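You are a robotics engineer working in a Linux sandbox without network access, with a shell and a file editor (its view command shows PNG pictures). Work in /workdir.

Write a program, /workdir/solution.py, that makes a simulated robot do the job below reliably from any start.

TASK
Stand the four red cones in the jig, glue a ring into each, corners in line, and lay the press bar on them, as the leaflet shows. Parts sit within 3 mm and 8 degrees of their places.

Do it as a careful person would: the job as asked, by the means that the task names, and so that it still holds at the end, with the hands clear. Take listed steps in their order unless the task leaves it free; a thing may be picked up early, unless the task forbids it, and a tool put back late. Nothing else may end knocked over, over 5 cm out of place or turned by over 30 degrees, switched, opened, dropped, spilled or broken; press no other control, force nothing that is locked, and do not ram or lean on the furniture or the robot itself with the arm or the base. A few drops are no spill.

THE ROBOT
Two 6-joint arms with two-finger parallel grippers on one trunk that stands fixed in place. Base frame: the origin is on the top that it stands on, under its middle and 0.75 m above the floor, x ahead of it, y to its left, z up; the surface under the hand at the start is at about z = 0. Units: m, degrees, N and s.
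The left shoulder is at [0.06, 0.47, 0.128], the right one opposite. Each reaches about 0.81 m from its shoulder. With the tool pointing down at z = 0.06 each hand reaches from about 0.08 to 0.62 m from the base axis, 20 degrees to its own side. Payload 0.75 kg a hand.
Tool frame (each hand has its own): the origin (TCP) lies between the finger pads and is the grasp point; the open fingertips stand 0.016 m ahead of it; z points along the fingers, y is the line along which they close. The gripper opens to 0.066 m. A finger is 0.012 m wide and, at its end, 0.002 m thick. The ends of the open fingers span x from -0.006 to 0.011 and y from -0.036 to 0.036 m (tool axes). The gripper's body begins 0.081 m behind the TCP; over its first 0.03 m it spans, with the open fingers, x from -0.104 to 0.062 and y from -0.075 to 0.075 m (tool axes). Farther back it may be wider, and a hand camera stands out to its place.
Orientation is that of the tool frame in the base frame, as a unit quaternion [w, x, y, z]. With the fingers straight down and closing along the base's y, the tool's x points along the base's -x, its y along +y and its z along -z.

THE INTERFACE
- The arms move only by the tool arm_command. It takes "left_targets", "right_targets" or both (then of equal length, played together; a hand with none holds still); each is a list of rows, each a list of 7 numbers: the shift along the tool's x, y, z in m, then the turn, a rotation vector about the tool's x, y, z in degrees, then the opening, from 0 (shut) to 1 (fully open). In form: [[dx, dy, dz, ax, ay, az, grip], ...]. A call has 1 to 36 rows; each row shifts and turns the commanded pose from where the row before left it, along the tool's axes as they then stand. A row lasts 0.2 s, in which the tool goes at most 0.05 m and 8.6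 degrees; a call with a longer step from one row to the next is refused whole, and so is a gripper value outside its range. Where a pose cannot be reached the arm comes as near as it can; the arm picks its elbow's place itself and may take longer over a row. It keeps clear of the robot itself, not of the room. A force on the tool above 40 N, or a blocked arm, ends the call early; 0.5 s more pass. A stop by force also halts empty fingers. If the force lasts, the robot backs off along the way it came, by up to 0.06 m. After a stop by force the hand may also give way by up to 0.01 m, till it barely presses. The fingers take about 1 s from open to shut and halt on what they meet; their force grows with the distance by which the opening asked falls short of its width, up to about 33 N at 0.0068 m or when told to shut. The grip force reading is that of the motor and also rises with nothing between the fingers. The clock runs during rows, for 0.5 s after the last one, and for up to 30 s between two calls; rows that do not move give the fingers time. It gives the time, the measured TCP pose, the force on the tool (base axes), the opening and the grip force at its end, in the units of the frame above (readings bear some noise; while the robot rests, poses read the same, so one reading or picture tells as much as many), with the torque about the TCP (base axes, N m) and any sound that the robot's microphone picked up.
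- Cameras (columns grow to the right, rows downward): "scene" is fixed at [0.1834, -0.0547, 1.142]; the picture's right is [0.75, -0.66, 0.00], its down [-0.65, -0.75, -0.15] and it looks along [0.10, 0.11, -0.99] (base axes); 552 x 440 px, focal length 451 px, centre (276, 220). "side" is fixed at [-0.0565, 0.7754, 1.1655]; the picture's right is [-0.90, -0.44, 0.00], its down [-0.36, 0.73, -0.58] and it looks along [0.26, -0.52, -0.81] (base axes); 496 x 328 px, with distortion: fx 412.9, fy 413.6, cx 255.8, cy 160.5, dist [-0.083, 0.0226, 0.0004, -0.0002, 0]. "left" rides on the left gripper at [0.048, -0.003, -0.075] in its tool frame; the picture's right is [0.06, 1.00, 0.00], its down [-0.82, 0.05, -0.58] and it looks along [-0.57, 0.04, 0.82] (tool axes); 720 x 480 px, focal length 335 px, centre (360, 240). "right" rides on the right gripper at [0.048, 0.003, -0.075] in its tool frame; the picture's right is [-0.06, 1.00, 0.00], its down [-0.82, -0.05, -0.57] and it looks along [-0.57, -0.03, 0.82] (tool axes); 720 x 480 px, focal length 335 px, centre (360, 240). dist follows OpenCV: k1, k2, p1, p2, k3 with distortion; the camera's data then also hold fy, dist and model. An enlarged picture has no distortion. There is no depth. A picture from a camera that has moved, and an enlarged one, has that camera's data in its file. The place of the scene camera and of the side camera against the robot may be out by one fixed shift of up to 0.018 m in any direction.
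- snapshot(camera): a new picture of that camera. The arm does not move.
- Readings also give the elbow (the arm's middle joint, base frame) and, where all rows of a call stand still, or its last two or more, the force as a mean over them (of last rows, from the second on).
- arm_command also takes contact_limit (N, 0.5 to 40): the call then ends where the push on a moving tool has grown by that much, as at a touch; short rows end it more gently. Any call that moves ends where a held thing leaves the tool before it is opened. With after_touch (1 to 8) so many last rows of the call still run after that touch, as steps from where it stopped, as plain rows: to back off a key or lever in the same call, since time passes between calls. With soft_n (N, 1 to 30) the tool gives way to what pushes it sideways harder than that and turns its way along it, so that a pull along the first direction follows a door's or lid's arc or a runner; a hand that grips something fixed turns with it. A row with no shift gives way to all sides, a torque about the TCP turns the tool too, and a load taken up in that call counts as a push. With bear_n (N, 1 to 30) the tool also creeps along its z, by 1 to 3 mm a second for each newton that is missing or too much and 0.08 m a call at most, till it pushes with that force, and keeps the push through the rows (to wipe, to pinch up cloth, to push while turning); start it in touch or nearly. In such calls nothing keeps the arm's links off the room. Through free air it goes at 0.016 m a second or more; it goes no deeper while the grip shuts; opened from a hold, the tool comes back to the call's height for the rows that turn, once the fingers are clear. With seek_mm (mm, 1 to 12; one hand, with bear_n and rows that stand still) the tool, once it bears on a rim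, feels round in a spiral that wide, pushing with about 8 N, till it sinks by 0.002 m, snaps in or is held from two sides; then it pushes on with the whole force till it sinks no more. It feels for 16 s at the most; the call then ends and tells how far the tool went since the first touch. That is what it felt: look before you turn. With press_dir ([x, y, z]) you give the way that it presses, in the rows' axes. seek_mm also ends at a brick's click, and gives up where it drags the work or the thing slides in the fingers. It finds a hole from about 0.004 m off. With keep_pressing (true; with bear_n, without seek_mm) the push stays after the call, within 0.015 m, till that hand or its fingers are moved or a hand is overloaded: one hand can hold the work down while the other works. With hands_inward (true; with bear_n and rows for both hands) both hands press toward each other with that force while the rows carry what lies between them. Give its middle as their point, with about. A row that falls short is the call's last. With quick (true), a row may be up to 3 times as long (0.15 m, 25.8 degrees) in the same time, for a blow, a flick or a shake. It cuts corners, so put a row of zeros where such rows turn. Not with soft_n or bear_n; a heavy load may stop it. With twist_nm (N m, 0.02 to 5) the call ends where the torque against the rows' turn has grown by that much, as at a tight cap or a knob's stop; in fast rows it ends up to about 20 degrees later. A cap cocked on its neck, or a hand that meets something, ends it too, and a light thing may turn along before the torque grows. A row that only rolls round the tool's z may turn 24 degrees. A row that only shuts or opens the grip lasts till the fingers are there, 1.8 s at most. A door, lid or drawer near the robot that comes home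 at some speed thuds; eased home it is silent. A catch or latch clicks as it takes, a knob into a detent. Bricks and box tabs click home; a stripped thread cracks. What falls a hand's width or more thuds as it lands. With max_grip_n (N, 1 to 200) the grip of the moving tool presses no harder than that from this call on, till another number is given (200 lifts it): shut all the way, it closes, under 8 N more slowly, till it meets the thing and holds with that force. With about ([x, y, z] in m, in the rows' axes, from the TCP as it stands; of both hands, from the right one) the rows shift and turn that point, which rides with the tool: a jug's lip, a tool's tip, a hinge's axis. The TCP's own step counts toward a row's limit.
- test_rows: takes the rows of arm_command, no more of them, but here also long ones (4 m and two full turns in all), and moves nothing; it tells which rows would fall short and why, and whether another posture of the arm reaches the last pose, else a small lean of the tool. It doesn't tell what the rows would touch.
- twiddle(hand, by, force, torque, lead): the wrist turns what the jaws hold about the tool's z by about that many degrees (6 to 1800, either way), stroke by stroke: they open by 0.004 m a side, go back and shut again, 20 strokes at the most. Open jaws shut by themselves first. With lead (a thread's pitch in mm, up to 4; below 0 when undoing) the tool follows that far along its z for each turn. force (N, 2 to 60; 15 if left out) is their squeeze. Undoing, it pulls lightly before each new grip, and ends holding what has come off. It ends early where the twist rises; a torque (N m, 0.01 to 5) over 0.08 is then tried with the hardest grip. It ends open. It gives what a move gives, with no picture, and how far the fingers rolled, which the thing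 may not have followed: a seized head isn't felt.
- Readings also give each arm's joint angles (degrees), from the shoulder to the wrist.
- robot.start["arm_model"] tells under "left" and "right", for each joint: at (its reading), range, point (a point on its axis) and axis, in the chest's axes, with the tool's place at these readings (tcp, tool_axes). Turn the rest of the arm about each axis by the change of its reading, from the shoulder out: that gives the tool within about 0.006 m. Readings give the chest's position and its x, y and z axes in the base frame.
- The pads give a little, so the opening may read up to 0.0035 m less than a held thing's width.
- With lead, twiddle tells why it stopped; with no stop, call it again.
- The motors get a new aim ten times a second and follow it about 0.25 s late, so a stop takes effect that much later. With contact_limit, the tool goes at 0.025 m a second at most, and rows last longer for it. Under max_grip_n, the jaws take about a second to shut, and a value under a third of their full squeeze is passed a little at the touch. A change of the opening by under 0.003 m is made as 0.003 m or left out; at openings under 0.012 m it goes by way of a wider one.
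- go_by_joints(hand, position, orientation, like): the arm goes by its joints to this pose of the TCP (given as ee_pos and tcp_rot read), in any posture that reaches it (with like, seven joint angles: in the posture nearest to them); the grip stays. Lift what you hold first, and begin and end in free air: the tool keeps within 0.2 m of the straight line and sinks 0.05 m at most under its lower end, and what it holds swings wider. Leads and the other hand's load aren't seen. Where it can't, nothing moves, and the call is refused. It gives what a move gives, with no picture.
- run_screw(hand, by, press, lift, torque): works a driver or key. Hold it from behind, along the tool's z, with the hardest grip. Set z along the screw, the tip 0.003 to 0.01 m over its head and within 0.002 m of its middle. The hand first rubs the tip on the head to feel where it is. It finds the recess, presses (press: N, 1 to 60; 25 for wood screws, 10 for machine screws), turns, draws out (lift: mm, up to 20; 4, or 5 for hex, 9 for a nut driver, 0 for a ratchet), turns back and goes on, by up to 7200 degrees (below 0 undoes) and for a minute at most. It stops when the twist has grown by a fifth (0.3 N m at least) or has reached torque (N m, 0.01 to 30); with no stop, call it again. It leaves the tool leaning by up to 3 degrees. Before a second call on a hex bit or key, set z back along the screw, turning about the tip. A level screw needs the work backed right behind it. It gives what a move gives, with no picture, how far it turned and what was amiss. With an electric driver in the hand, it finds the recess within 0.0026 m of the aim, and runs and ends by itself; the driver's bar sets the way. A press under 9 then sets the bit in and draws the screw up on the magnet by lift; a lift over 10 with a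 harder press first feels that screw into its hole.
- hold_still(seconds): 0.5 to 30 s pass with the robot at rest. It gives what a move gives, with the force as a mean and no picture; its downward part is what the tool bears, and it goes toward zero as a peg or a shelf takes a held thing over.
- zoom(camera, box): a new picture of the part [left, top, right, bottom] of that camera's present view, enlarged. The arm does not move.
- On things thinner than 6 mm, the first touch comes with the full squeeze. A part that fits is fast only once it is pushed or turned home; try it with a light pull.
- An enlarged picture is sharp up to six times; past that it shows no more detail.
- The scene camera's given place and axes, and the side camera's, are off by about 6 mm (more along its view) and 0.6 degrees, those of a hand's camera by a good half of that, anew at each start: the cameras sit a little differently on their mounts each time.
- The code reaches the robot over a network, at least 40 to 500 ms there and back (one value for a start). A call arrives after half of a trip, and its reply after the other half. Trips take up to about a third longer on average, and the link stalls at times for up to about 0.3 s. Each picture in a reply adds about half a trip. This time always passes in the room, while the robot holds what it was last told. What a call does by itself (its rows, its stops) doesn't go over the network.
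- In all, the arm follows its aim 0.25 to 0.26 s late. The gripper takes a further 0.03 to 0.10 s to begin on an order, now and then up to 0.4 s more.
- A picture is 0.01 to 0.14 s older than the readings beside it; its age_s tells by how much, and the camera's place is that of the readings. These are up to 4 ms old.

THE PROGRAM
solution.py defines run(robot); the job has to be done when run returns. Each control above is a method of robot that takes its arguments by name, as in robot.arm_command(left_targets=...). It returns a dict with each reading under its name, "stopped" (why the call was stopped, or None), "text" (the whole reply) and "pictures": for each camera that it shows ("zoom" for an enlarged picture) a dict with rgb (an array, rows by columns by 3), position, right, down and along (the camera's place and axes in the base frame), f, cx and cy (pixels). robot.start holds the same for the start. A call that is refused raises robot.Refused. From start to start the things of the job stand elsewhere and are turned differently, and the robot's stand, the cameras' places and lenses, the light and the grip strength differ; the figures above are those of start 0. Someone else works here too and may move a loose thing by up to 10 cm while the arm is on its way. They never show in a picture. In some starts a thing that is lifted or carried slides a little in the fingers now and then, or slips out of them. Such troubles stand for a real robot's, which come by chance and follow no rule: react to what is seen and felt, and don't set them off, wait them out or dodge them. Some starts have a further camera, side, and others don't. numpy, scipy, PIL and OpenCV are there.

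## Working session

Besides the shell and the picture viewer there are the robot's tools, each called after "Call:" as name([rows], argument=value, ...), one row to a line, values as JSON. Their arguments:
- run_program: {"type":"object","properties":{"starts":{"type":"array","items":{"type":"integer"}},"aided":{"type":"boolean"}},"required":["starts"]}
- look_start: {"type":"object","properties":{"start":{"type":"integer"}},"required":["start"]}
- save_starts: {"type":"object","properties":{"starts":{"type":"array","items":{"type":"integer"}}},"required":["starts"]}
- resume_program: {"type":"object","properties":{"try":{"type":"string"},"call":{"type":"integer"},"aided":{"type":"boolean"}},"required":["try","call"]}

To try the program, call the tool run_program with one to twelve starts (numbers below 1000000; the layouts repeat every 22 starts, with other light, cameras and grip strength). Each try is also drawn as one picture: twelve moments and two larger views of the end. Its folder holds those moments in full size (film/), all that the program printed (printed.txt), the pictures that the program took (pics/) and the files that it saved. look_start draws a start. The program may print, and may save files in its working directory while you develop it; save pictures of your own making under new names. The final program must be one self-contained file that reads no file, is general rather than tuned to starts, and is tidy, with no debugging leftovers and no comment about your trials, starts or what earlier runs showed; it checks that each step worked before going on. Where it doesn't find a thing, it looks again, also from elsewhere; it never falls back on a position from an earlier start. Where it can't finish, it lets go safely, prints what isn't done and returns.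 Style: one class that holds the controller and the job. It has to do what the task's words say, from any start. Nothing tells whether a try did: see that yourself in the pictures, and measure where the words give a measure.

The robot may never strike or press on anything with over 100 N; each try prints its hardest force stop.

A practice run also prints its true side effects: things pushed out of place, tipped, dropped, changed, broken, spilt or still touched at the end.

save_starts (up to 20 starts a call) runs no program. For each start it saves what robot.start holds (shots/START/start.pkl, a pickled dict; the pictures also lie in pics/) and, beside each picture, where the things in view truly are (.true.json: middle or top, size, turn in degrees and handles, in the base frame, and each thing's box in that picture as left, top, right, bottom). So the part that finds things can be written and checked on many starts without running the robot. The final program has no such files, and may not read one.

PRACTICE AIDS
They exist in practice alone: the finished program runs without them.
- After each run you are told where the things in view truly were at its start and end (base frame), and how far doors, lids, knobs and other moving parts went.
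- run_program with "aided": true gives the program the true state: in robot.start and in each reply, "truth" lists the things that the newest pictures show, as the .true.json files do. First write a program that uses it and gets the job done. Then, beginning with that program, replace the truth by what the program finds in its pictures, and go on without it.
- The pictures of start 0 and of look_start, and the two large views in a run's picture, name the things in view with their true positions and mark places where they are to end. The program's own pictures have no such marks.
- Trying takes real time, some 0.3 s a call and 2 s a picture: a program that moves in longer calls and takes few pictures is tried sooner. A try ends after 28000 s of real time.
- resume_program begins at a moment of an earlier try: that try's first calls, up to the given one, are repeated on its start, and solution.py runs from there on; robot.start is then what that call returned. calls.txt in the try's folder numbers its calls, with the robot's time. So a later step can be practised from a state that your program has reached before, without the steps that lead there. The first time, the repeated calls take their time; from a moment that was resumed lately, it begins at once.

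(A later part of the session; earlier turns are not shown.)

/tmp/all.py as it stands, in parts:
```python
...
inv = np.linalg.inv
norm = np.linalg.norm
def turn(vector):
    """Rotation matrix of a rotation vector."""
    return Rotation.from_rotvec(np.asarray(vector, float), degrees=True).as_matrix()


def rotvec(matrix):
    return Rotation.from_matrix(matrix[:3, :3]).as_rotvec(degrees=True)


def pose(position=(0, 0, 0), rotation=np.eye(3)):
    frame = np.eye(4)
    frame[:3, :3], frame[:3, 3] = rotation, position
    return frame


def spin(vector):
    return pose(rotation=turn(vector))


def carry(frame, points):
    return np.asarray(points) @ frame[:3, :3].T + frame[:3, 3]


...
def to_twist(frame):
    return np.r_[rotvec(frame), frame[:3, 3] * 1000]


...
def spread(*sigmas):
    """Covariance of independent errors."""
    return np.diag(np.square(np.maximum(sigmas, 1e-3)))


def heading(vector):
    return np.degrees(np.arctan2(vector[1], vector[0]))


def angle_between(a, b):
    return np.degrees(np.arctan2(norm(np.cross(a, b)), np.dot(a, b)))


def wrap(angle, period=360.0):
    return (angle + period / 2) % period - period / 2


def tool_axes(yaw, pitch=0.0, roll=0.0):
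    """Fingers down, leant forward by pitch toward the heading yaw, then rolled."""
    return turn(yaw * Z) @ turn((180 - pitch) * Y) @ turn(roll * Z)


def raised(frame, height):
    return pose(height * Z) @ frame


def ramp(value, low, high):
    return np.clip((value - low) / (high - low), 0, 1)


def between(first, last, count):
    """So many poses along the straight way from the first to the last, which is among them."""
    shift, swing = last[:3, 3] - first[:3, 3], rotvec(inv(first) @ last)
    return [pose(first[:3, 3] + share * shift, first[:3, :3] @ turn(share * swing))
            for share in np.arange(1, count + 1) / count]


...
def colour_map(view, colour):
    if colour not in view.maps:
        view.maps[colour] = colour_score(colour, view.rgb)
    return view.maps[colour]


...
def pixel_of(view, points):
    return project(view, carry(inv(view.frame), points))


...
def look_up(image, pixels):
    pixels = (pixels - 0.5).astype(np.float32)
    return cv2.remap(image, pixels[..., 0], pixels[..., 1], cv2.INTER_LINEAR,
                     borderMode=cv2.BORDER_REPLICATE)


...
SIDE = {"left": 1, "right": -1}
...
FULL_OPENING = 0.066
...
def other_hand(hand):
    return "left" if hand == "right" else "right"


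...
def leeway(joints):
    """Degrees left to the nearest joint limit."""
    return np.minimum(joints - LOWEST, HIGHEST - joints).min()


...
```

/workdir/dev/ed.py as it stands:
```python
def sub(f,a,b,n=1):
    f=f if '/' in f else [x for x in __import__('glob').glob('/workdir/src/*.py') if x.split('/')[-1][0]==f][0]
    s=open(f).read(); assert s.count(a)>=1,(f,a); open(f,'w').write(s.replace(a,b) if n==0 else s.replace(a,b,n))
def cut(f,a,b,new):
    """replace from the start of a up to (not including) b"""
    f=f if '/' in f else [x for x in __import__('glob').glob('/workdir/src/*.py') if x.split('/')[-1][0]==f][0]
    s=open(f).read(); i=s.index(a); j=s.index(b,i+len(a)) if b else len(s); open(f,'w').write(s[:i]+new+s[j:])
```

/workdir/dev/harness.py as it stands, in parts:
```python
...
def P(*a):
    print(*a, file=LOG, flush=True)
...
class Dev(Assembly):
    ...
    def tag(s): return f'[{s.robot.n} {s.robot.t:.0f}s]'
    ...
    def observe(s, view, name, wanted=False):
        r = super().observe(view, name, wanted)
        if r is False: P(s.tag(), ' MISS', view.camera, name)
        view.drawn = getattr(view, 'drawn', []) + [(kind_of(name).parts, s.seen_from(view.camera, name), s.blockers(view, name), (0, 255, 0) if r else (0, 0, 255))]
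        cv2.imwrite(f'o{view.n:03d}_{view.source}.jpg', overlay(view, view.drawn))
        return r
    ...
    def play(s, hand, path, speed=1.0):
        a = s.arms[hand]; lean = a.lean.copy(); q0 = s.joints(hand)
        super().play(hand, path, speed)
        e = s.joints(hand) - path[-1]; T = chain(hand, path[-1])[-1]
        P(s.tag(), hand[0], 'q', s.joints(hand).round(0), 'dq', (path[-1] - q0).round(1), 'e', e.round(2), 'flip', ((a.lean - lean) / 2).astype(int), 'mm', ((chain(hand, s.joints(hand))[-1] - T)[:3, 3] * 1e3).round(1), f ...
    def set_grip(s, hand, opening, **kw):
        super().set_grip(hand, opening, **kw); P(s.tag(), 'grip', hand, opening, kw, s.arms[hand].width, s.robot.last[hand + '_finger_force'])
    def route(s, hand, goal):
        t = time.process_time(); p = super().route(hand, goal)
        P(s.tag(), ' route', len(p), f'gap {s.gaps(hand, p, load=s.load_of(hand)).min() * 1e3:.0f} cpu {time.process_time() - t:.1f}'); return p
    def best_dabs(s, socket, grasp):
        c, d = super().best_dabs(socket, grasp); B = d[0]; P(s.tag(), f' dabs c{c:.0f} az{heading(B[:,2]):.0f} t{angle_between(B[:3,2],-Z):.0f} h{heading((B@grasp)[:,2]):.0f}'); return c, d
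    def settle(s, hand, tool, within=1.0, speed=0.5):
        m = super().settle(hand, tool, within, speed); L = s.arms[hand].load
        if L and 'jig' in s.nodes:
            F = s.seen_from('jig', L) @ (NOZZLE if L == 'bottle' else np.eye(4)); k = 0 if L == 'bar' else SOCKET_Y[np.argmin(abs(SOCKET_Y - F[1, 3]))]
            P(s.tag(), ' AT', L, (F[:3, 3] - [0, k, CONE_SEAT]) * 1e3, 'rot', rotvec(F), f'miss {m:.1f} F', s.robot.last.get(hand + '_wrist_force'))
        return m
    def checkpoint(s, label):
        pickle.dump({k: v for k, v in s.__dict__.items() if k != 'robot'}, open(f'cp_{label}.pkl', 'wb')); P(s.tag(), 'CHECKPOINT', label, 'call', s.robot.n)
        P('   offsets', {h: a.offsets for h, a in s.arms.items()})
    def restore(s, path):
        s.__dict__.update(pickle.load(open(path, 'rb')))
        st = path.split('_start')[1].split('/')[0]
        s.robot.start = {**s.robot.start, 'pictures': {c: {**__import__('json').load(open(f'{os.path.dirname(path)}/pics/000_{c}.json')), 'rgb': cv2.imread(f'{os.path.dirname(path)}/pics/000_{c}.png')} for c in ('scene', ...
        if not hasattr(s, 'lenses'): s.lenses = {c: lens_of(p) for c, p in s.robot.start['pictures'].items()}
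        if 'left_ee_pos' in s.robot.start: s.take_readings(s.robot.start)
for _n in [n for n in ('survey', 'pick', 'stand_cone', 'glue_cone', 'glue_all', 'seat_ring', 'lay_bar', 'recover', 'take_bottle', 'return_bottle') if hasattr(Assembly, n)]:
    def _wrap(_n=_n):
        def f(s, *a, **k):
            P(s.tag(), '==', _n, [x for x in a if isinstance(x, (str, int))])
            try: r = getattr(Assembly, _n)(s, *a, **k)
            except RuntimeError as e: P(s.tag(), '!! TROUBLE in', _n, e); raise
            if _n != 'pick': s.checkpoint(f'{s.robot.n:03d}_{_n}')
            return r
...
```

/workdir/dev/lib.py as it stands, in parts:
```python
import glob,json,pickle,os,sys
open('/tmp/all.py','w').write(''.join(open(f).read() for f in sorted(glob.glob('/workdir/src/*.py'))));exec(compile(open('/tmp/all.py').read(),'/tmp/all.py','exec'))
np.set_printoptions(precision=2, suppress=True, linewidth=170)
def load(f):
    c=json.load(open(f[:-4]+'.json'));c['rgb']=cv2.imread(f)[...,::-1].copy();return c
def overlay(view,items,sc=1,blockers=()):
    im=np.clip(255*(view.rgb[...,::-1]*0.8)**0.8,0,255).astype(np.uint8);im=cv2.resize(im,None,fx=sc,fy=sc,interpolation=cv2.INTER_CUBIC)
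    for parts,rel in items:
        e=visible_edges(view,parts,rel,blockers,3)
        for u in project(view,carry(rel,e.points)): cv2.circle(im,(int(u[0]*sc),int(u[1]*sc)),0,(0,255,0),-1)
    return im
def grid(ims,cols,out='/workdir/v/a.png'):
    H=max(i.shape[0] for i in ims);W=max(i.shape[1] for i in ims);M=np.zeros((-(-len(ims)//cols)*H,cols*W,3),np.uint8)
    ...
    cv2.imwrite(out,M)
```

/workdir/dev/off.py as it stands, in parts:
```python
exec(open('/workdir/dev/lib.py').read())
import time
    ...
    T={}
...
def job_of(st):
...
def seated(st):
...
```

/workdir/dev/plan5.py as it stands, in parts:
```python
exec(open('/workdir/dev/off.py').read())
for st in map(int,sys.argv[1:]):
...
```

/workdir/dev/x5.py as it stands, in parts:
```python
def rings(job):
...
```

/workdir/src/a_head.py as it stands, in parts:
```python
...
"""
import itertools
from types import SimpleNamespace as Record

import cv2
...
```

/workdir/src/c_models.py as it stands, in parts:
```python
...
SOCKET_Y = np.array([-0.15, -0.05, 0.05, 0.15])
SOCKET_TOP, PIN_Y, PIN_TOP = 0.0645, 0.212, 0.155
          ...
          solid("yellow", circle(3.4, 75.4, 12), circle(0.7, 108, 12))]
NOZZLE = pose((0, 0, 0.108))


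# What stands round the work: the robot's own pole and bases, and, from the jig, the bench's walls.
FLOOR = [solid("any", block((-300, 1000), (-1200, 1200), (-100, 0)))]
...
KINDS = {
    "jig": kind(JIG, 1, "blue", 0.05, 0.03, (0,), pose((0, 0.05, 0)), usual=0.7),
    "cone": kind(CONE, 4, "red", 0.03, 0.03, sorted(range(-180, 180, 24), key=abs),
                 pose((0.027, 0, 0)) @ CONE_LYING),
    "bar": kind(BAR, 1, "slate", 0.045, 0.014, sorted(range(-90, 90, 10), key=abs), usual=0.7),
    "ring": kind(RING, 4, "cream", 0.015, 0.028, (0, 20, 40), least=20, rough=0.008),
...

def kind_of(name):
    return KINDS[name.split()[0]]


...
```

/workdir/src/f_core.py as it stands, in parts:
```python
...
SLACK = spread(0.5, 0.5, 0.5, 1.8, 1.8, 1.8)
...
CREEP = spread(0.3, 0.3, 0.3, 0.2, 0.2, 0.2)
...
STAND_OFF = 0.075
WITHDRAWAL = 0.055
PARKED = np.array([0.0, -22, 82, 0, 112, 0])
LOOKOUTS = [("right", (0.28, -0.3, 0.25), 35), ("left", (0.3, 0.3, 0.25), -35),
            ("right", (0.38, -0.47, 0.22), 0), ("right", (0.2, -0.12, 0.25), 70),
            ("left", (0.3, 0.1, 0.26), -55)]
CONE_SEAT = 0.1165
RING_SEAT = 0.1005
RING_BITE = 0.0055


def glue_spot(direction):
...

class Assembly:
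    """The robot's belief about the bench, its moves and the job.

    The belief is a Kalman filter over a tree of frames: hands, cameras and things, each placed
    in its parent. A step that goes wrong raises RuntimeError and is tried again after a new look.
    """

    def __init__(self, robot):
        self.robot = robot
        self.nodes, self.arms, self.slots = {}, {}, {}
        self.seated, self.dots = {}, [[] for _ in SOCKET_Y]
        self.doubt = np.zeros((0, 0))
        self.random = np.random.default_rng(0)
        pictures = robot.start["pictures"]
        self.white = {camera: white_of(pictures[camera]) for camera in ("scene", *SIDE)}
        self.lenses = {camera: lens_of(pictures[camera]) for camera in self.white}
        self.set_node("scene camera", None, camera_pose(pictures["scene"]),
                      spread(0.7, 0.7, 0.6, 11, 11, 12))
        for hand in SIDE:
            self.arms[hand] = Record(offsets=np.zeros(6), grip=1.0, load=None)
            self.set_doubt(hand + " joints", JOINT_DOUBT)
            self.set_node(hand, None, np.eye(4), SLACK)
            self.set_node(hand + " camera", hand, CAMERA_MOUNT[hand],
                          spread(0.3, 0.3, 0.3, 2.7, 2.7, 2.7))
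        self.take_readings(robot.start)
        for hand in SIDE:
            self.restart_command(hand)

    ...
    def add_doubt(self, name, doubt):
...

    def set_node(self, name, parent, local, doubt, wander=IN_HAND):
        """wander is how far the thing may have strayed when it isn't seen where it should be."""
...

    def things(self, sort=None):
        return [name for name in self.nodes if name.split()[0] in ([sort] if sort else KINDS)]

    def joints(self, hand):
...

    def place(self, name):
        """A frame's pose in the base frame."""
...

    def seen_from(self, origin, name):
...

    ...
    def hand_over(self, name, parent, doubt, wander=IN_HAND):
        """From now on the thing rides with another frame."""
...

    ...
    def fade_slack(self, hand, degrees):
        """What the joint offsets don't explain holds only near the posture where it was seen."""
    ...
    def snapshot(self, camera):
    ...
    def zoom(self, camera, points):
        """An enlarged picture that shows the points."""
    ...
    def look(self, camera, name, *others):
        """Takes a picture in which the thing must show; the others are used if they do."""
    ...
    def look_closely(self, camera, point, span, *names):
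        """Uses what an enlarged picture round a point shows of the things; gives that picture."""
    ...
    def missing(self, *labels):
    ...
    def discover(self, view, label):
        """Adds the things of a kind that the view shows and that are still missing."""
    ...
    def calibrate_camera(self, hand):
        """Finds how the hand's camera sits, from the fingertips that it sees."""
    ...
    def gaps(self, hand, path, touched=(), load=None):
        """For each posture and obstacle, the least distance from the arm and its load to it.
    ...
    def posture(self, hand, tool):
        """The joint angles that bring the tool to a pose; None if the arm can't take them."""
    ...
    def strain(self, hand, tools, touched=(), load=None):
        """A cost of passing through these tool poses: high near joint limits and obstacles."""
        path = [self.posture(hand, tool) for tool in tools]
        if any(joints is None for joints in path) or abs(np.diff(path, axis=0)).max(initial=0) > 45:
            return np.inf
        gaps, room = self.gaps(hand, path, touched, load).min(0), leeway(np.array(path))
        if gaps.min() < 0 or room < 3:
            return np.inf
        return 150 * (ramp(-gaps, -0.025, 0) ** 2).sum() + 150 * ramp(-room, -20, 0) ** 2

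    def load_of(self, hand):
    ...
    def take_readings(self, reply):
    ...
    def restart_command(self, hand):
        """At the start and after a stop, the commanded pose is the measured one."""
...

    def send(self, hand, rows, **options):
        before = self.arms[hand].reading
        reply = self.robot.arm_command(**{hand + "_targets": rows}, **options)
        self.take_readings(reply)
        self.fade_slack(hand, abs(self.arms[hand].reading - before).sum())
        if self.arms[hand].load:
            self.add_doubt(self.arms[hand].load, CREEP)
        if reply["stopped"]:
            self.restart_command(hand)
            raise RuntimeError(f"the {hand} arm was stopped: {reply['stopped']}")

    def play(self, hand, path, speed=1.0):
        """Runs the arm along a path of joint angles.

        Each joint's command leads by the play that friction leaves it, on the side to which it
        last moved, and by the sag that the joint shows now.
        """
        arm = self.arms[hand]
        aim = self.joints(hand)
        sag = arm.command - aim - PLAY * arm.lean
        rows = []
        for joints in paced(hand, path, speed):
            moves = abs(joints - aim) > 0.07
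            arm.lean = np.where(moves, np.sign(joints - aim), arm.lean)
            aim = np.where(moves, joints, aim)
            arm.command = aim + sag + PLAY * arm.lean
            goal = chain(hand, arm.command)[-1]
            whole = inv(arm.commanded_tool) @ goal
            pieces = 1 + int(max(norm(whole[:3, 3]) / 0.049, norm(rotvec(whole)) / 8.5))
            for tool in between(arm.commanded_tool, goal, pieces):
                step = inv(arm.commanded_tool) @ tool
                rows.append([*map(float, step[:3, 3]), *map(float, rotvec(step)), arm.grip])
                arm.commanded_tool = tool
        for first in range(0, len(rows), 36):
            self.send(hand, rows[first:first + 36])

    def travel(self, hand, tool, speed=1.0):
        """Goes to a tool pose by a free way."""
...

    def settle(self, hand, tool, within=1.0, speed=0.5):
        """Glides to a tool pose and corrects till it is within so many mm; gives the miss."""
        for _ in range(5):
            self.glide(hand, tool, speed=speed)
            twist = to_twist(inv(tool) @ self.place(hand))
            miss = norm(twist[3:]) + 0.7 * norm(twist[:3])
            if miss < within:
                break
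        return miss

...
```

```bash
cd /workdir && cp src/g_job.py dev/old_g_job.py && cat > /tmp/e.py <<'EOF'
exec(open('/workdir/dev/ed.py').read())
cut('f','CONE_SEAT = ','class Assembly','''SEAT_HEIGHT = {"cone": 0.1165, "ring": 0.1005, "bar": 0.1165}
RING_BITE = 0.0055
MOST_TROUBLES = 14


def seats_of(label, socket):
    """The poses on the jig, all as good as each other, in which a part is to end."""
    y, turns = (0, (0, 180)) if label == "bar" else (SOCKET_Y[socket], range(0, 360, 60))
    return [pose((0, y, SEAT_HEIGHT[label]), turn(yaw * Z)) for yaw in turns]


def glue_spot(socket, direction):
    """The middle of a cone's seat in a flat or a corner, on the jig."""
    radius = 0.0286 if direction % 60 == 0 else 0.0318
    return carry(seats_of("cone", socket)[0] @ spin(direction * Z), [radius, 0, -0.0044])


def pinch(height, yaw, slant, pad, roll=0):
    """The tool's pose on a thing, with a point (x, z) of the pads at a height on its axis."""
    return pose((0, 0, height), tool_axes(yaw, slant, roll)) @ pose((-pad[0], 0, -pad[1]))


def ring_pinch(slant):
    """Across two flats, with just the fingers' ends below the rim."""
    lean = np.radians(abs(slant))
    return pinch(0.016, 30, slant, (0.0045, 0.016 - (RING_BITE - 0.0045 * np.sin(lean)) / np.cos(lean)))


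# How each kind is handled: the grasps and the turns about its axis that give others, both with a
# cost; the grip's width and force; the heights above its seat at which it arrives and is let go.
HEXAGONAL = [(0, yaw) for yaw in range(0, 360, 60)]
GRIPS = {
    "cone": Record(grasps=[(abs(slant - 65) / 2 + roll / 6, pinch(-0.0325, 0, slant, (pad, 0.004), roll))
                           for slant in (58, 71, 85, 100) for roll, pad in ((0, -0.0045), (180, 0.0135))],
                   turns=HEXAGONAL, widths=(0.045, 0.063), force=15, hover=0.075, release=0.005),
    "bottle": Record(grasps=[(4 * abs(68 - slant), pinch(0.043, 0, slant, (0.004, 0.004)))
                             for slant in (52, 60, 68, 74)],
                     turns=[(60 * abs(np.sin(2 * yaw)) + 50 * abs(np.sin(yaw)), np.degrees(yaw))
                            for yaw in np.radians(range(0, 360, 15))],
                     widths=(0.015, 0.04), force=14, hover=0.04, release=-0.001),
    "ring": Record(grasps=[(abs(slant - 8) / 2, ring_pinch(slant)) for slant in (-28, -15, 0, 15, 30, 42)],
                   turns=HEXAGONAL, widths=(0.052, 0.061), force=12, hover=0.045,
                   release=RING_BITE + 0.001),
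    "bar": Record(grasps=[(abs(slant - 15), pinch(0.038, 90, slant, (0.0045, 0.007)))
                          for slant in (0, 15, 28, 40)],
                  turns=[(0, 0), (0, 180)], widths=(0.014, 0.023), force=200, hover=0.06, release=0.001),
}


''')
sub('c','''def kind_of(name):
    return KINDS[name.split()[0]]
''','''def label_of(name):
    return name.split()[0]


def kind_of(name):
    return KINDS[label_of(name)]
''')
sub('f','''if name.split()[0] in ([sort] if sort else KINDS)]
''','''if label_of(name) in ([sort] if sort else KINDS)]

    def loose(self, sort=None):
        return [name for name in self.things(sort) if self.nodes[name].parent is None and name != "jig"]
''')
sub('f','''        self.seated, self.dots = {}, [[] for _ in SOCKET_Y]
''','''        self.seated, self.dots, self.glued = {}, [[] for _ in SOCKET_Y], False
''')
sub('f','Record(offsets=np.zeros(6), grip=1.0, load=None)','Record(offsets=np.zeros(6), grip=1.0, load=None, shunned=[])')
sub('f','''        gaps, room = self.gaps(hand, path, touched, load).min(0), leeway(np.array(path))
        if gaps.min() < 0 or room < 3:
            return np.inf
        return 150 * (ramp(-gaps, -0.025, 0) ** 2).sum() + 150 * ramp(-room, -20, 0) ** 2
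''','''        gaps, room = self.gaps(hand, path, touched, load).min(0)[:-1], leeway(np.array(path))
        if gaps.min() < 0 or room < 3:
            return np.inf
        failures = sum(abs(path - joints).max(1).min() < 12 for joints in self.arms[hand].shunned)
        return 150 * ((ramp(-gaps, -0.025, 0) ** 2).sum() + ramp(-room, -20, 0) ** 2 + failures)
''')
sub('f','''        """A cost of passing through these tool poses: high near joint limits and obstacles."""''',
'''        """A cost of passing through these tool poses, once the other arm is out of the way.

        It is high near joint limits and obstacles, and where the arm has been stopped before.
        """''')
cut('f','    def send(self','    def play(self','''    def send(self, hand, rows, **options):
        arm = self.arms[hand]
        before = arm.reading
        reply = self.robot.arm_command(**{hand + "_targets": rows}, **options)
        self.take_readings(reply)
        self.fade_slack(hand, abs(arm.reading - before).sum())
        if arm.load:
            self.add_doubt(arm.load, CREEP)
        if reply["stopped"] or "out of reach" in reply["text"]:
            self.restart_command(hand)
            arm.shunned.append(self.joints(hand))
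            raise RuntimeError(f"the {hand} arm was stopped: {reply['stopped'] or 'out of reach'}")

''')
cut('f','    def settle(self','    def set_grip','''    def miss(self, hand, tool):
        """How far the hand is from a tool pose, in mm."""
        twist = to_twist(inv(tool) @ self.place(hand))
        return norm(twist[3:]) + 0.7 * norm(twist[:3])

    def settle(self, hand, tool, within, speed=0.5):
        """Glides to a tool pose and corrects till it is within so many mm."""
        for _ in range(5):
            self.glide(hand, tool, speed=speed)
            if self.miss(hand, tool) < within:
                break

''')
EOF
python3 /tmp/e.py && cat > src/g_job.py <<'EOF'

    # ------------------------------------------------------------ finding things

    def park(self, *hands):
        for hand in hands:
            if abs(self.joints(hand) - PARKED).max() > 5:
                self.play(hand, self.route(hand, PARKED))

    def review(self, view):
        """Forgets the loose things that have gone from their places and looks for all missing."""
        if "jig" in self.nodes:
            self.observe(view, "jig")
        for name in self.loose() if view.source == "scene" else ():
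            self.add_doubt(name, 0.01 * self.nodes[name].wander)
            if not self.observe(view, name):
                near = self.zoom("scene", carry(self.place(name), kind_of(name).balls[:, :3]))
                if self.observe(near, name) is False:
                    del self.nodes[name]
        for label in KINDS:
            self.discover(view, label)

    def survey(self):
        """Looks with the scene camera, then from above with the hands', till all is found."""
        self.review(self.snapshot("scene"))
        if self.missing(*KINDS):
            self.park(*SIDE)
            self.review(self.snapshot("scene"))
        for hand, spot, yaw in LOOKOUTS:
            if self.missing(*KINDS):
                self.travel(hand, pose(spot, tool_axes(yaw, -15)))
                self.review(self.snapshot(hand))
                self.review(self.snapshot("scene"))
                self.park(hand)
        if self.missing(*KINDS):
            raise RuntimeError("found no " + ", ".join(self.missing(*KINDS)))

    def calibrate_arm(self, hand):
        """Finds how the arm's readings are out, from the bench as its camera sees it."""
        side = SIDE[hand]
        for spot, yaw, pitch in (((-0.03, 0.22, 0.24), -70, -5), ((0, 0.3, 0.2), 10, -25)):
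            spot = self.place("jig")[:3, 3] + np.multiply(spot, [1, side, 1])
            self.travel(hand, pose(spot, tool_axes(yaw * side, pitch)))
            view = self.snapshot(hand)
            for name in self.things():
                self.observe(view, name)
        self.park(hand)

    # ------------------------------------------------------------ taking and setting down

    def best_grasp(self, label, onward):
        """The easiest way to take a loose thing of a kind; onward adds the cost of what follows."""
        grip, options = GRIPS[label], []
        for hand, (awkward, style) in itertools.product(SIDE, grip.grasps):
            ways = []
            for name, (cost, yaw) in itertools.product(self.loose(label), grip.turns):
                tool = self.place(name) @ spin(yaw * Z) @ style
                if tool[2, 2] < -0.2:
                    tools = [tool @ pose(-STAND_OFF * Z), tool, raised(tool, 0.03)]
                    cost += awkward + self.strain(hand, tools, (name, "bench"))
                    if cost < np.inf:
                        cost += 0.15 * abs(self.posture(hand, tool) - PARKED).sum()
                        ways.append(Record(cost=cost, hand=hand, name=name, grasp=spin(yaw * Z) @ style))
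            options += sorted(ways, key=lambda way: way.cost)[:1]
        best = Record(cost=np.inf)
        for way in sorted(options, key=lambda way: way.cost):
            if way.cost < best.cost:
                way.cost += onward(way.hand, way.name, way.grasp)
                best = min(best, way, key=lambda way: way.cost)
        if best.cost == np.inf:
            raise RuntimeError(f"neither hand has a way to take a {label}")
        return best.hand, best.name, best.grasp

    def pick(self, label, onward):
        """Grips a thing of a kind, looking at it all the way in, and lifts it; gives the hand."""
        self.survey()
        for _ in range(4):
            hand, name, grasp = self.best_grasp(label, onward)
            self.park(other_hand(hand))
            planned = self.place(name)
            self.travel(hand, planned @ grasp @ pose(-STAND_OFF * Z))
            self.look(hand, name, "jig")
            if norm(to_twist(inv(planned) @ self.place(name))) < 25:
                break
        else:
            raise RuntimeError(f"the {name} doesn't stay in one place")
        self.settle(hand, self.place(name) @ grasp @ pose(-0.032 * Z), 2.5)
        self.look(hand, name)
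        for _ in range(3):
            self.settle(hand, self.place(name) @ grasp, 1.5)
            self.look(hand, name)
            if norm((inv(grasp) @ self.seen_from(name, hand))[:3, 3]) < 0.002:
                break
        arm, grip = self.arms[hand], GRIPS[label]
        self.set_grip(hand, 0, max_grip_n=grip.force)
        if not grip.widths[0] < arm.width < grip.widths[1]:
            raise RuntimeError(f"the fingers missed the {name}")
        arm.load, arm.source = name, self.seen_from("jig", name)
        self.hand_over(name, hand, spread(2, 2, 2, 1.5, 1.5, 1.5))
        self.glide(hand, raised(self.place(hand), 0.03))
        self.look(hand, name)
        return hand

    def best_seat(self, hand, name, grasp, socket):
        """The cost of the easiest seat for a thing held so, with no finger in glue, and that seat."""
        label, options = label_of(name), []
        grip, touched = GRIPS[label], ["jig", *self.seated.values()]
        if label == "ring":
            touched = [self.seated["cone", socket]]
        for seat in seats_of(label, socket):
            tools = [raised(self.place("jig") @ seat, height) @ grasp
                     for height in np.linspace(grip.hover, grip.release, 3)]
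            cost = self.strain(hand, tools, touched, (name, inv(grasp)))
            if cost < np.inf:
                cost += self.way_back(hand, tools[-1], touched)[0]
                cost += 0.15 * abs(self.posture(hand, tools[0]) - PARKED).sum()
                fingers = heading((seat @ grasp)[:3, 1])
                cost += 300 * (label == "ring" and any(abs(wrap(fingers - dot, 180)) < 20
                                                       for dot in self.dots[socket]))
            options.append((cost, seat))
        return min(options, key=lambda option: option[0])

    def fetch(self, label, socket):
        """Takes a thing of a kind to above its seat; gives the hand and the seat."""
        hand = self.pick(label, lambda *way: self.best_seat(*way, socket)[0])
        name, held = self.load_of(hand)
        cost, seat = self.best_seat(hand, name, inv(held), socket)
        if cost == np.inf:
            raise RuntimeError(f"the {name} can't be brought to its seat as it is held")
        self.hover(hand, seat, GRIPS[label].hover)
        return hand, seat

    def tool_for(self, hand, seat, height):
        """The tool pose that holds the hand's load at a height above a pose on the jig."""
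        return raised(self.place("jig") @ seat, height) @ inv(self.load_of(hand)[1])

    def look_at_load(self, hand):
        """The hand's camera looks, and the scene camera at the nozzle and at the bar's holes."""
        name = self.arms[hand].load
        self.look(hand, name, "jig", *self.things("cone"))
        for point in carry(self.place(name), CLOSE_UPS.get(name, np.zeros((0, 3)))):
            self.look_closely("scene", point, 0.08, "jig", *self.things("cone"), name)

    def hover(self, hand, seat, height):
        self.travel(hand, self.tool_for(hand, seat, height), 0.7)
        self.look_at_load(hand)

    def bring(self, hand, seat, height, within):
        """Moves the load to a height above a pose on the jig, till it is seen there."""
        for _ in range(4):
            self.settle(hand, self.tool_for(hand, seat, height), within)
            self.look_at_load(hand)
            if self.miss(hand, self.tool_for(hand, seat, height)) < within + 1.5:
                break

    def way_back(self, hand, tool, touched):
        """The cost of the easiest way for the open hand to draw back, and that way."""
        ways = []
        for swing in (0, 15, -15, 30, -30):
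            swung = pose(tool[:3, 3], turn(swing * Z) @ tool[:3, :3])
            way = between(tool, swung @ pose(-WITHDRAWAL * Z), 3)
            ways.append((self.strain(hand, way, touched) + abs(swing), way))
        return min(ways, key=lambda way: way[0])

    def withdraw(self, hand, *touched):
        self.set_grip(hand, FULL_OPENING)
        self.glide(hand, *self.way_back(hand, self.place(hand), touched)[1])

    def release(self, hand, socket, seat):
        """Lets the load drop into its seat, draws back and checks that it sits there."""
        name, self.arms[hand].load = self.arms[hand].load, None
        self.set_node(name, "jig", seat, spread(2, 2, 3, 2, 2, 2))
        self.withdraw(hand, name, "jig", *self.seated.values())
        try:
            self.look(hand, name, "jig", *self.seated.values())
            miss = inv(seat) @ self.nodes[name].local
            if norm(miss[:3, 3]) > 0.004 or norm(rotvec(miss)) > 7:
                raise RuntimeError(f"the {name} doesn't sit right")
        except RuntimeError:
            del self.nodes[name]
            raise
        self.set_node(name, "jig", seat, spread(0.3, 0.3, 0.5, 0.4, 0.4, 0.4))
        self.seated[label_of(name), socket] = name

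    def put_back(self, hand):
        """Sets the load down where it was taken from."""
        name, source = self.arms[hand].load, self.arms[hand].source
        self.hover(hand, source, 0.04)
        self.bring(hand, source, 0.012, 2.5)
        self.settle(hand, self.tool_for(hand, source, -0.001), 3, 0.3)
        self.arms[hand].load = None
        self.hand_over(name, None, spread(3, 3, 3, 2, 2, 2))
        self.withdraw(hand, name, "bench")
        self.look(hand, name)

    # ------------------------------------------------------------ the steps

    def stand_cone(self, socket):
        hand, seat = self.fetch("cone", socket)
        self.bring(hand, seat, 0.03, 3)
        self.settle(hand, self.tool_for(hand, seat, GRIPS["cone"].release), 2.5)
        self.release(hand, socket, seat)

    def best_dabs(self, hand, socket, grasp):
        """The cost of the easiest way to dab two opposite spots of a seat, and the bottle's poses.

        The nozzle leans along the seat, so that the glue lands on it from any height. The flats
        across the jig are best left free for the fingers that bring the ring.
        """
        options, cone = [], self.seated["cone", socket]
        for yaw, tilt, roll in itertools.product(range(0, 360, 30), (35, 45, 55, 65), range(-50, 51, 25)):
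            axes = tool_axes(yaw, tilt, roll - heading(grasp[:3, 2]))
            dabs = {spot: pose(glue_spot(socket, spot), axes) @ inv(NOZZLE)
                    for spot in ((yaw - 90) % 360, (yaw + 90) % 360)}
            tools = [raised(self.place("jig") @ dab, height) @ grasp
                     for height in (0.03, 0) for dab in dabs.values()]
            cost = self.strain(hand, tools, [cone], ("bottle", inv(grasp)))
            if cost < np.inf:
                cost += 0.15 * abs(self.posture(hand, tools[0]) - self.joints(hand)).sum()
            options.append((cost + (tilt - 35) ** 2 / 12 + 30 * (yaw % 60 == 0) + 100 * (0 in dabs), dabs))
        return min(options, key=lambda option: option[0])

    def dots_on(self, socket):
        """The headings of the flats and corners of a cone's seat that show a dot of glue."""
        cone = self.seated["cone", socket]
        view = self.look_closely("scene", self.place(cone)[:3, 3], 0.05, cone)
        patch = np.dstack(np.meshgrid(np.arange(-5, 6.1, 0.5), np.arange(-7, 7.1, 0.5), [0.0])) / 1000
        dots = []
        for spot in range(0, 360, 30):
            points = carry(self.place("jig") @ pose(glue_spot(socket, spot), turn(spot * Z)), patch)
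            if look_up(colour_map(view, "white"), pixel_of(view, points)).sum() / 4 > 14:
                dots.append(spot)
        return dots

    def glue_cone(self, hand, socket, height):
        """Brings the nozzle down to a height above two spots of a cone's seat."""
        cost, dabs = self.best_dabs(hand, socket, inv(self.load_of(hand)[1]))
        if cost == np.inf:
            raise RuntimeError("the nozzle can't be brought to the seat")
        self.hover(hand, between(*dabs.values(), 2)[0], 0.035)
        for spot, dab in dabs.items():
            if spot not in self.dots[socket]:
                self.bring(hand, dab, 0.016, 2)
                self.settle(hand, self.tool_for(hand, dab, height), 2.5, 0.3)
                self.glide(hand, self.tool_for(hand, dab, 0.019))
        self.glide(hand, raised(self.place(hand), 0.02))

    def bare_cones(self, least):
        """Looks into the cones; gives those with fewer dots of glue, in the order of the rings."""
        self.park(*SIDE)
        self.dots = [self.dots_on(socket) for socket in range(4)]
        return [socket for socket in RING_ORDER if len(self.dots[socket]) < least]

    def glue_cones(self):
        bare = self.bare_cones(2)

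        def onward(hand, name, grasp):
            return sum(self.best_dabs(hand, socket, grasp)[0] for socket in {min(bare), max(bare)})

        if bare:
            hand = self.pick("bottle", onward)
            for height, least in ((0.001, 2), (-0.001, 1), (-0.003, 1)):
                for socket in bare:
                    self.glue_cone(hand, socket, height)
                bare = bare and self.bare_cones(least)
            if bare:
                raise RuntimeError("no glue shows on a seat")
            self.glued = True
            self.put_back(hand)
        self.glued = True

    def seat_ring(self, socket):
        hand, seat = self.fetch("ring", socket)
        self.bring(hand, seat, 0.02, 2)
        self.settle(hand, self.tool_for(hand, seat, GRIPS["ring"].release), 1.5, 0.3)
        self.release(hand, socket, seat)

    def hole_misses(self):
        """Where the underside of each of the bar's holes is from the top of its pin."""
        holes = carry(self.seen_from("jig", "bar"), HOLES)
        return holes - np.sign(holes[:, 1:2]) * PIN_Y * Y - PIN_TOP * Z

    def lay_bar(self):
        hand, seat = self.fetch("bar", 0)
        level = PIN_TOP - SEAT_HEIGHT["bar"] - HOLES[0, 2]
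        self.bring(hand, seat, level + 0.012, 2)
        for _ in range(8):
            for _ in range(10):
                self.glide(hand, self.tool_for(hand, seat, level + 0.005), speed=0.3)
                if norm(self.hole_misses()[:, :2], axis=1).max() < 0.0012:
                    break
            self.look_at_load(hand)
            if norm(self.hole_misses()[:, :2], axis=1).max() < 0.0018:
                self.glide(hand, self.tool_for(hand, seat, level - 0.008), speed=0.2)
                self.add_doubt("bar", spread(1.5, 0.3, 0.5, 1, 1, 2))
                self.look_at_load(hand)
                if self.hole_misses()[:, 2].max() < -0.003:
                    break
        else:
            raise RuntimeError("the bar doesn't go onto the pins")
        self.glide(hand, self.tool_for(hand, seat, GRIPS["bar"].release), speed=0.2)
        self.release(hand, 0, seat)

    # ------------------------------------------------------------ the job

    def left_to_do(self):
        """The steps that aren't done, in their order, each with what it is called."""
        steps = [(f"stand a cone in socket {socket + 1}", partial(self.stand_cone, socket))
                 for socket in range(4) if ("cone", socket) not in self.seated]
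        if not self.glued:
            steps.append(("put glue on the cones' seats", self.glue_cones))
        steps += [(f"set a ring into cone {socket + 1}", partial(self.seat_ring, socket))
                  for socket in RING_ORDER if ("ring", socket) not in self.seated]
        if ("bar", 0) not in self.seated:
            steps.append(("lay the press bar on the rings", self.lay_bar))
        return steps

    def prepare(self):
        self.take_readings(self.robot.hold_still(seconds=0.5))
        for hand in SIDE:
            self.calibrate_camera(hand)
        self.park(*SIDE)
        self.survey()
        for hand in SIDE:
            self.calibrate_arm(hand)

    def work(self):
        self.prepare()
        while self.left_to_do():
            self.left_to_do()[0][1]()
        self.park(*SIDE)


def run(robot):
    Assembly(robot).work()
EOF
cat > /tmp/e.py <<'EOF'
exec(open('/workdir/dev/ed.py').read())
sub('a','import itertools\n','import itertools\nfrom functools import partial\n')
sub('c','NOZZLE = pose((0, 0, 0.108))\n','''NOZZLE = pose((0, 0, 0.108))
HOLES = np.array([[0, -PIN_Y, 0.012], [0, PIN_Y, 0.012]])
CLOSE_UPS = {"bottle": [NOZZLE[:3, 3]], "bar": HOLES}
''')
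sub('f','RING_BITE = 0.0055\n','RING_BITE = 0.0055\nRING_ORDER = (3, 2, 1, 0)\n')
H='/workdir/dev/harness.py'
cut(H,'    def best_dabs','    def checkpoint','''    def best_dabs(s, hand, socket, grasp):
        c, d = super().best_dabs(hand, socket, grasp); B = d[min(d)]; P(s.tag(), f' dabs {hand[0]} s{socket} c{c:.0f} {list(d)} az{heading(B[:,2]):.0f} t{angle_between(B[:3,2],-Z):.0f} h{heading((B@grasp)[:,2]):.0f}'); return c, d
    def best_grasp(s, label, onward):
        t = time.process_time(); h, n, g = super().best_grasp(label, onward); T = s.place(n) @ g
        P(s.tag(), ' grasp', h, n, s.place(n)[:3, 3] * 1e3, f'head {heading(-T[:,0] if T[2,2] < -.99 else T[:,2]):.0f} slant {angle_between(T[:3,2],-Z):.0f} cpu {time.process_time() - t:.1f}'); return h, n, g
    def dots_on(s, k):
        d = super().dots_on(k); P(s.tag(), ' dots', k, d); return d
    def hole_misses(s):
        m = super().hole_misses(); t = (m * 1e3).round(1).tolist()
        if t != getattr(Dev, 'hm', None): Dev.hm = t; P(s.tag(), ' HOLES', t)
        return m
    def glide(s, hand, *tools, **kw):
        super().glide(hand, *tools, **kw); L = s.arms[hand].load
        if L and 'jig' in s.nodes:
            F = s.seen_from('jig', L) @ (NOZZLE if L == 'bottle' else np.eye(4)); k = 0 if L == 'bar' else SOCKET_Y[np.argmin(abs(SOCKET_Y - F[1, 3]))]
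            P(s.tag(), ' AT', L, (F[:3, 3] - [0, k, SEAT_HEIGHT.get(label_of(L), .1165)]) * 1e3, 'rot', rotvec(F), f'miss {s.miss(hand, tools[-1]):.1f} F', s.robot.last.get(hand + '_wrist_force'))
''')
sub(H,"('survey', 'pick', 'stand_cone', 'glue_cone', 'glue_all', 'seat_ring', 'lay_bar', 'recover', 'take_bottle', 'return_bottle')","('prepare', 'pick', 'stand_cone', 'glue_cone', 'glue_cones', 'seat_ring', 'lay_bar', 'recover', 'put_back', 'fetch')")
sub(H,"            if _n != 'pick': s.checkpoint","            if _n not in ('pick', 'put_back', 'fetch') or a[0] == 'bar': s.checkpoint")
sub(H,"        if 'left_ee_pos' in s.robot.start","        for a in s.arms.values(): a.shunned = getattr(a, 'shunned', [])\n        if 'left_ee_pos' in s.robot.start")
sub('/workdir/dev/off.py','CONE_SEAT','SEAT_HEIGHT["cone"]')
EOF
python3 /tmp/e.py && cat > dev/plan6.py <<'EOF'
exec(open('/workdir/dev/off.py').read())
def desc(J,h,n,g):
    T=J.place(n)@g;return f'{h[0]} {(J.place(n)[:2,3]*1e3).round()} s{angle_between(T[:3,2],-Z):.0f} p{J.strain(h,[T],(n,"bench")):.0f}'
for st in map(int,sys.argv[1:]):
    J=job_of(st);t=time.time();L=[]
    def put(label,k):
        try: h,n,g=J.best_grasp(label,lambda *w:J.best_seat(*w,k)[0])
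        except RuntimeError: h=None;n=J.loose(label)[0];seat=seats_of(label,k)[0];o='FAIL'
        if h: c,seat=J.best_seat(h,n,g,k);o=desc(J,h,n,g)+f' c{c:.0f}'
        J.set_node(n,'jig',seat,SLACK);J.seated[label,k]=n;return o
    print(st,'jig',J.place('jig')[:2,3]*1e3,'cones',[put('cone',k) for k in range(4)],'%.1fs'%(time.time()-t));t=time.time()
    try:
        h,n,g=J.best_grasp('bottle',lambda h,n,g:J.best_dabs(h,0,g)[0]+J.best_dabs(h,3,g)[0]);out=[];d0=desc(J,h,n,g);J.arms[h].width=.021
        for s in RING_ORDER:
            c,d=J.best_dabs(h,s,g);B=d[min(d)];J.dots[s]=list(d)
            gp=J.gaps(h,[J.posture(h,J.place('jig')@b@g) for b in d.values()],[J.seated['cone',s]],('bottle',inv(g))).min()*1e3 if c<np.inf else 0
            out.append(f'g{gp:.0f} c{c:.0f} d{min(d)} t{angle_between(B[:3,2],-Z):.0f} h{heading((B@g)[:,2]):.0f}')
        J.arms[h].width=.066
        print('   glue',d0,out,'%.1fs'%(time.time()-t))
    except RuntimeError: print('   glue FAIL')
    t=time.time();print('   rings',[put('ring',k) for k in RING_ORDER],'bar',put('bar',0),'%.1fs'%(time.time()-t),flush=True)
EOF
(python3 dev/plan6.py $(seq 0 10) > /tmp/p1 2>&1 & python3 dev/plan6.py $(seq 11 21) > /tmp/p2 2>&1; wait); cat /tmp/p1 /tmp/p2 | sed -e "s/'//g" -e 's/  */ /g' -e 's/\.//g'
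```

```text
0 jig [283 -24] cones [l [447 396] s13 p16 c160, l [317 393] s13 p28 c93, l [447 281] s0 p0 c88, l [317 288] s13 p21 c81] 12s
 glue r [ 354 -291] s68 p62 [g16 c148 d90 t35 h23, g22 c85 d90 t35 h-0, g22 c81 d90 t35 h-0, g14 c104 d120 t35 h7] 39s
 rings [r [ 506 -364] s30 p0 c46, r [ 386 -395] s15 p0 c32, r [ 185 -372] s15 p1 c51, r [ 182 -262] s15 p0 c32] bar l [405 -15] s40 p91 c33 23s
1 jig [283 -74] cones [l [447 346] s13 p16 c132, l [317 343] s13 p28 c95, l [447 231] s0 p0 c121, l [317 238] s13 p21 c80] 11s
 glue r [ 389 -347] s68 p18 [g14 c139 d60 t55 h-4, g22 c80 d90 t35 h-0, g22 c81 d90 t35 h-0, g14 c104 d120 t35 h7] 50s
 rings [l [ 147 -124] s15 p0 c28, r [ 316 -388] s0 p0 c35, r [ 214 -401] s15 p0 c41, r [ 514 -376] s30 p0 c37] bar l [410 -66] s28 p71 c34 24s
2 jig [283 -24] cones [l [447 396] s13 p16 c160, l [317 393] s13 p28 c93, l [447 281] s0 p0 c88, l [317 288] s13 p21 c81] 12s
 glue r [ 435 -333] s68 p13 [g16 c148 d90 t35 h23, g22 c85 d90 t35 h-0, g22 c81 d90 t35 h-0, g14 c104 d120 t35 h7] 46s
 rings [r [ 283 -504] s30 p0 c46, r [ 308 -352] s15 p0 c32, r [ 140 -294] s0 p0 c32, r [ 206 -421] s15 p8 c24] bar r [404 -23] s0 p140 c30 19s
3 jig [283 -24] cones [l [447 396] s13 p16 c160, l [317 393] s13 p28 c93, l [447 281] s0 p0 c88, l [317 288] s13 p21 c81] 12s
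 glue r [ 350 -310] s68 p53 [g16 c148 d90 t35 h23, g22 c85 d90 t35 h-0, g22 c81 d90 t35 h-0, g14 c104 d120 t35 h7] 47s
 rings [r [ 392 -394] s30 p0 c38, r [ 262 -551] s30 p0 c33, r [ 230 -387] s0 p0 c41, r [ 92 -165] s0 p0 c34] bar FAIL 24s
4 jig [283 -24] cones [l [447 396] s13 p16 c160, l [317 393] s13 p28 c93, l [447 281] s0 p0 c88, l [317 288] s13 p21 c81] 11s
 glue r [ 447 -332] s68 p20 [g16 c148 d90 t35 h23, g22 c85 d90 t35 h-0, g22 c81 d90 t35 h-0, g14 c104 d120 t35 h7] 42s
 rings [l [130 -1] s0 p0 c25, r [ 337 -492] s15 p0 c32, r [ 250 -361] s0 p0 c26, r [ 151 -349] s15 p20 c32] bar l [412 -24] s28 p41 c31 20s
5 jig [283 -24] cones [l [447 396] s13 p16 c160, l [317 393] s13 p28 c93, l [447 281] s0 p0 c88, l [317 288] s13 p21 c81] 12s
 glue r [ 400 -274] s68 p19 [g16 c148 d90 t35 h23, g22 c85 d90 t35 h-0, g22 c81 d90 t35 h-0, g14 c104 d120 t35 h7] 47s
 rings [r [ 350 -548] s30 p0 c47, r [ 442 -372] s15 p1 c38, r [ 255 -361] s0 p0 c41, r [ 137 -335] s15 p18 c30] bar r [421 -13] s15 p30 c28 20s
6 jig [283 -74] cones [l [447 346] s13 p16 c132, l [317 343] s13 p28 c95, l [317 238] s13 p21 c107, l [447 231] s0 p22 c79] 11s
 glue r [ 538 -293] s68 p141 [g14 c138 d60 t55 h-4, g22 c81 d90 t35 h-0, g22 c82 d90 t35 h-0, g14 c105 d120 t35 h7] 51s
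 rings [r [ 346 -396] s15 p0 c46, r [ 525 -454] s0 p0 c29, r [ 82 -274] s0 p0 c40, r [ 182 -186] s15 p0 c32] bar r [428 -56] s15 p12 c25 24s
7 jig [233 -24] cones [l [397 396] s13 p16 c100, l [267 393] s13 p28 c93, l [267 288] s13 p21 c110, l [397 281] s0 p0 c74] 12s
 glue r [ 466 -220] s68 p140 [g16 c154 d90 t35 h23, g18 c109 d90 t35 h157, g14 c94 d60 t35 h-7, g14 c106 d120 t35 h7] 48s
 rings [l [ 81 -122] s15 p6 c29, r [ 364 -354] s0 p0 c34, r [ 480 -334] s30 p14 c42, r [ 163 -356] s0 p68 c25] bar r [347 -30] s0 p215 c27 18s
8 jig [283 -24] cones [l [447 396] s13 p16 c160, l [317 393] s13 p28 c93, l [447 281] s0 p0 c88, l [317 288] s13 p21 c81] 11s
 glue r [ 364 -342] s68 p13 [g16 c148 d90 t35 h23, g22 c85 d90 t35 h-0, g22 c81 d90 t35 h-0, g14 c104 d120 t35 h7] 46s
 rings [l [ 83 -131] s15 p17 c29, r [ 522 -343] s30 p2 c48, r [ 50 -282] s15 p0 c51, r [ 186 -378] s15 p13 c30] bar l [409 -20] s28 p44 c31 18s
9 jig [233 -74] cones [l [397 346] s13 p16 c129, l [267 343] s13 p28 c95, l [267 238] s13 p21 c110, l [397 231] s0 p15 c93] 11s
 glue r [ 382 -362] s68 p46 [g16 c144 d90 t35 h23, g18 c107 d90 t35 h157, g22 c80 d90 t35 h-0, g14 c103 d120 t35 h7] 52s
 rings [r [ 302 -534] s15 p0 c34, r [ 466 -490] s0 p0 c43, r [ 66 -149] s0 p0 c25, r [ 289 -391] s15 p0 c38] bar FAIL 25s
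10 jig [283 -24] cones [l [447 396] s13 p16 c160, l [317 393] s13 p28 c93, l [447 281] s0 p0 c88, l [317 288] s13 p21 c81] 11s
 glue r [ 404 -346] s68 p14 [g16 c148 d90 t35 h23, g22 c85 d90 t35 h-0, g22 c81 d90 t35 h-0, g14 c104 d120 t35 h7] 41s
 rings [r [ 265 -348] s30 p0 c38, r [ 171 -193] s15 p16 c32, r [ 167 -361] s15 p4 c60, r [ 200 -513] s28 p63 c51] bar FAIL 15s
Traceback (most recent call last):
 File "/workdir/dev/plan6py", line 1, in <module>
 exec(open(/workdir/dev/offpy)read())
 ~~~~^^^^^^^^^^^^^^^^^^^^^^^^^^^^^^^^^^^^
 File "<string>", line 1, in <module>
 File "<string>", line 3, in <module>
NameError: name np is not defined
```

```bash
cd /workdir && sed -i "s#^open('/tmp/all.py','w').*#_src=''.join(open(f).read() for f in sorted(glob.glob('/workdir/src/*.py')));open('/tmp/all.py','w').write(_src);exec(compile(_src,'/tmp/all.py','exec'))#" dev/lib.py && cat > dev/plan7.py <<'EOF'
exec(open('/workdir/dev/off.py').read())
for st in range(22):
    J=seated(st);names=['stand','bl','br','floor','noentry','walls','leaflet']+J.things()+['other']
    B=J.place('bar');s=f'{st} bar-jig {((B-J.place("jig"))[:2,3]*1e3).round()} yaw {heading(B[:,0]):.0f} '
    for h in SIDE:
      for sl in (0,15,28,40):
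        best=None
        for yaw in (0,180):
            T=B@spin(yaw*Z)@pinch(.038,90,sl,(.0045,.007));tools=[T@pose(-STAND_OFF*Z),T,raised(T,.03)];q=[J.posture(h,t) for t in tools]
            if any(x is None for x in q): continue
            g=J.gaps(h,q,('bar','bench')).min(0);o=(min(g.min()*1e3,leeway(np.array(q))),f'{h[0]}{sl}:{names[g.argmin()][:4]}{g.min()*1e3:.0f}/{leeway(np.array(q)):.0f}')
            best=max(best,o) if best else o
        if best: s+=' '+best[1]
    print(s)
EOF
python3 dev/plan7.py
```

```text
0 bar-jig [122.   9.] yaw 177  l15:cone-0/20 l28:cone3/26 l40:cone6/30 r0:cone3/9 r15:cone2/26 r28:cone-1/32 r40:cone2/28
1 bar-jig [127.   8.] yaw 175  l28:cone9/15 l40:cone6/21 r0:cone4/24 r15:cone5/34 r28:cone3/34 r40:cone4/27
2 bar-jig [121.   1.] yaw 0  l15:cone-2/19 l28:cone0/26 l40:cone3/30 r0:cone5/16 r15:cone-2/27 r28:cone0/33 r40:cone3/30
3 bar-jig [ 95. -10.] yaw -180  l15:cone-7/20 l28:cone-14/28 l40:cone-21/28 r0:cone-4/24 r15:cone-7/33 r28:cone-14/35 r40:cone-21/27
4 bar-jig [129.   0.] yaw 174  l15:cone8/16 l28:cone12/23 l40:cone8/26 r0:cone11/12 r15:cone4/27 r28:cone4/33 r40:cone6/26
5 bar-jig [138.  11.] yaw -180  l15:cone14/18 l28:cone16/25 l40:cone10/29 r15:cone14/23 r28:cone16/29 r40:cone10/32
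6 bar-jig [145.  18.] yaw 176  l28:cone16/14 l40:cone21/20 r0:cone20/22 r15:cone19/30 r28:cone16/35 r40:cone13/29
7 bar-jig [114.  -6.] yaw -177  l0:cone1/1 l15:cone-4/26 l28:cone-9/32 l40:cone-6/22 r0:cone1/27 r15:cone-7/35 r28:cone-4/33 r40:cone-0/26
8 bar-jig [126.   4.] yaw 171  l15:cone6/17 l28:cone12/23 l40:cone8/26 r0:cone4/11 r15:cone4/27 r28:cone-1/33 r40:cone0/23
9 bar-jig [109.  17.] yaw -173  l15:cone-7/21 l28:cone-14/29 l40:cone-14/19 r0:cone-1/30 r15:cone-4/39 r28:cone-6/34 r40:cone-1/30
10 bar-jig [102.  10.] yaw 179  l15:cone-7/23 l28:cone-14/30 l40:cone-14/29 r0:cone-4/19 r15:cone-7/29 r28:cone-14/34 r40:cone-16/27
11 bar-jig [115.  16.] yaw 174  l15:cone-6/22 l28:cone-1/28 l40:cone4/30 r0:cone-4/8 r15:cone4/26 r28:cone-9/33 r40:cone-8/24
12 bar-jig [115.  16.] yaw 179  l15:cone-7/19 l28:cone-5/27 l40:cone-1/26 r0:cone-4/22 r15:cone3/40 r28:cone-6/30 r40:cone-3/23
13 bar-jig [154.  -5.] yaw -178  l28:cone20/4 l40:cone23/16 r0:cone25/25 r15:cone23/31 r28:cone23/35 r40:cone27/36
14 bar-jig [100.  16.] yaw -179  l15:cone-7/22 l28:cone-14/29 l40:cone-17/23 r0:cone-5/23 r15:cone-6/41 r28:cone-14/30 r40:cone-15/23
15 bar-jig [126.  10.] yaw 179  l0:cone5/27 l15:cone3/35 l28:cone6/33 l40:cone6/26 r15:cone3/23 r28:cone4/30 r40:cone6/25
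16 bar-jig [120.  14.] yaw 9  l15:cone-6/23 l28:cone-6/30 l40:cone-6/23 r0:cone8/5 r15:cone1/24 r28:cone6/29 r40:cone6/31
17 bar-jig [117.  15.] yaw 179  l15:cone-6/22 l28:cone-3/29 l40:cone1/31 r0:cone-3/7 r15:cone3/26 r28:cone-4/32 r40:cone-1/29
18 bar-jig [131.   2.] yaw 178  l15:cone8/20 l28:cone11/28 l40:cone6/24 r0:cone13/19 r15:cone8/14 r28:cone8/26 r40:cone6/19
19 bar-jig [123.  -6.] yaw 174  l15:cone2/15 l28:cone6/23 l40:cone6/26 r0:cone6/13 r15:cone-2/29 r28:cone-2/35 r40:cone-0/25
20 bar-jig [105.  18.] yaw -176  l15:cone-7/25 l28:cone-14/32 l40:cone-15/25 r0:cone-4/12 r15:cone-3/26 r28:cone-12/32 r40:cone-8/32
21 bar-jig [120.   6.] yaw 179  l28:cone-0/17 l40:cone3/23 r0:cone6/28 r15:cone-3/34 r28:cone-2/36 r40:cone2/30
```

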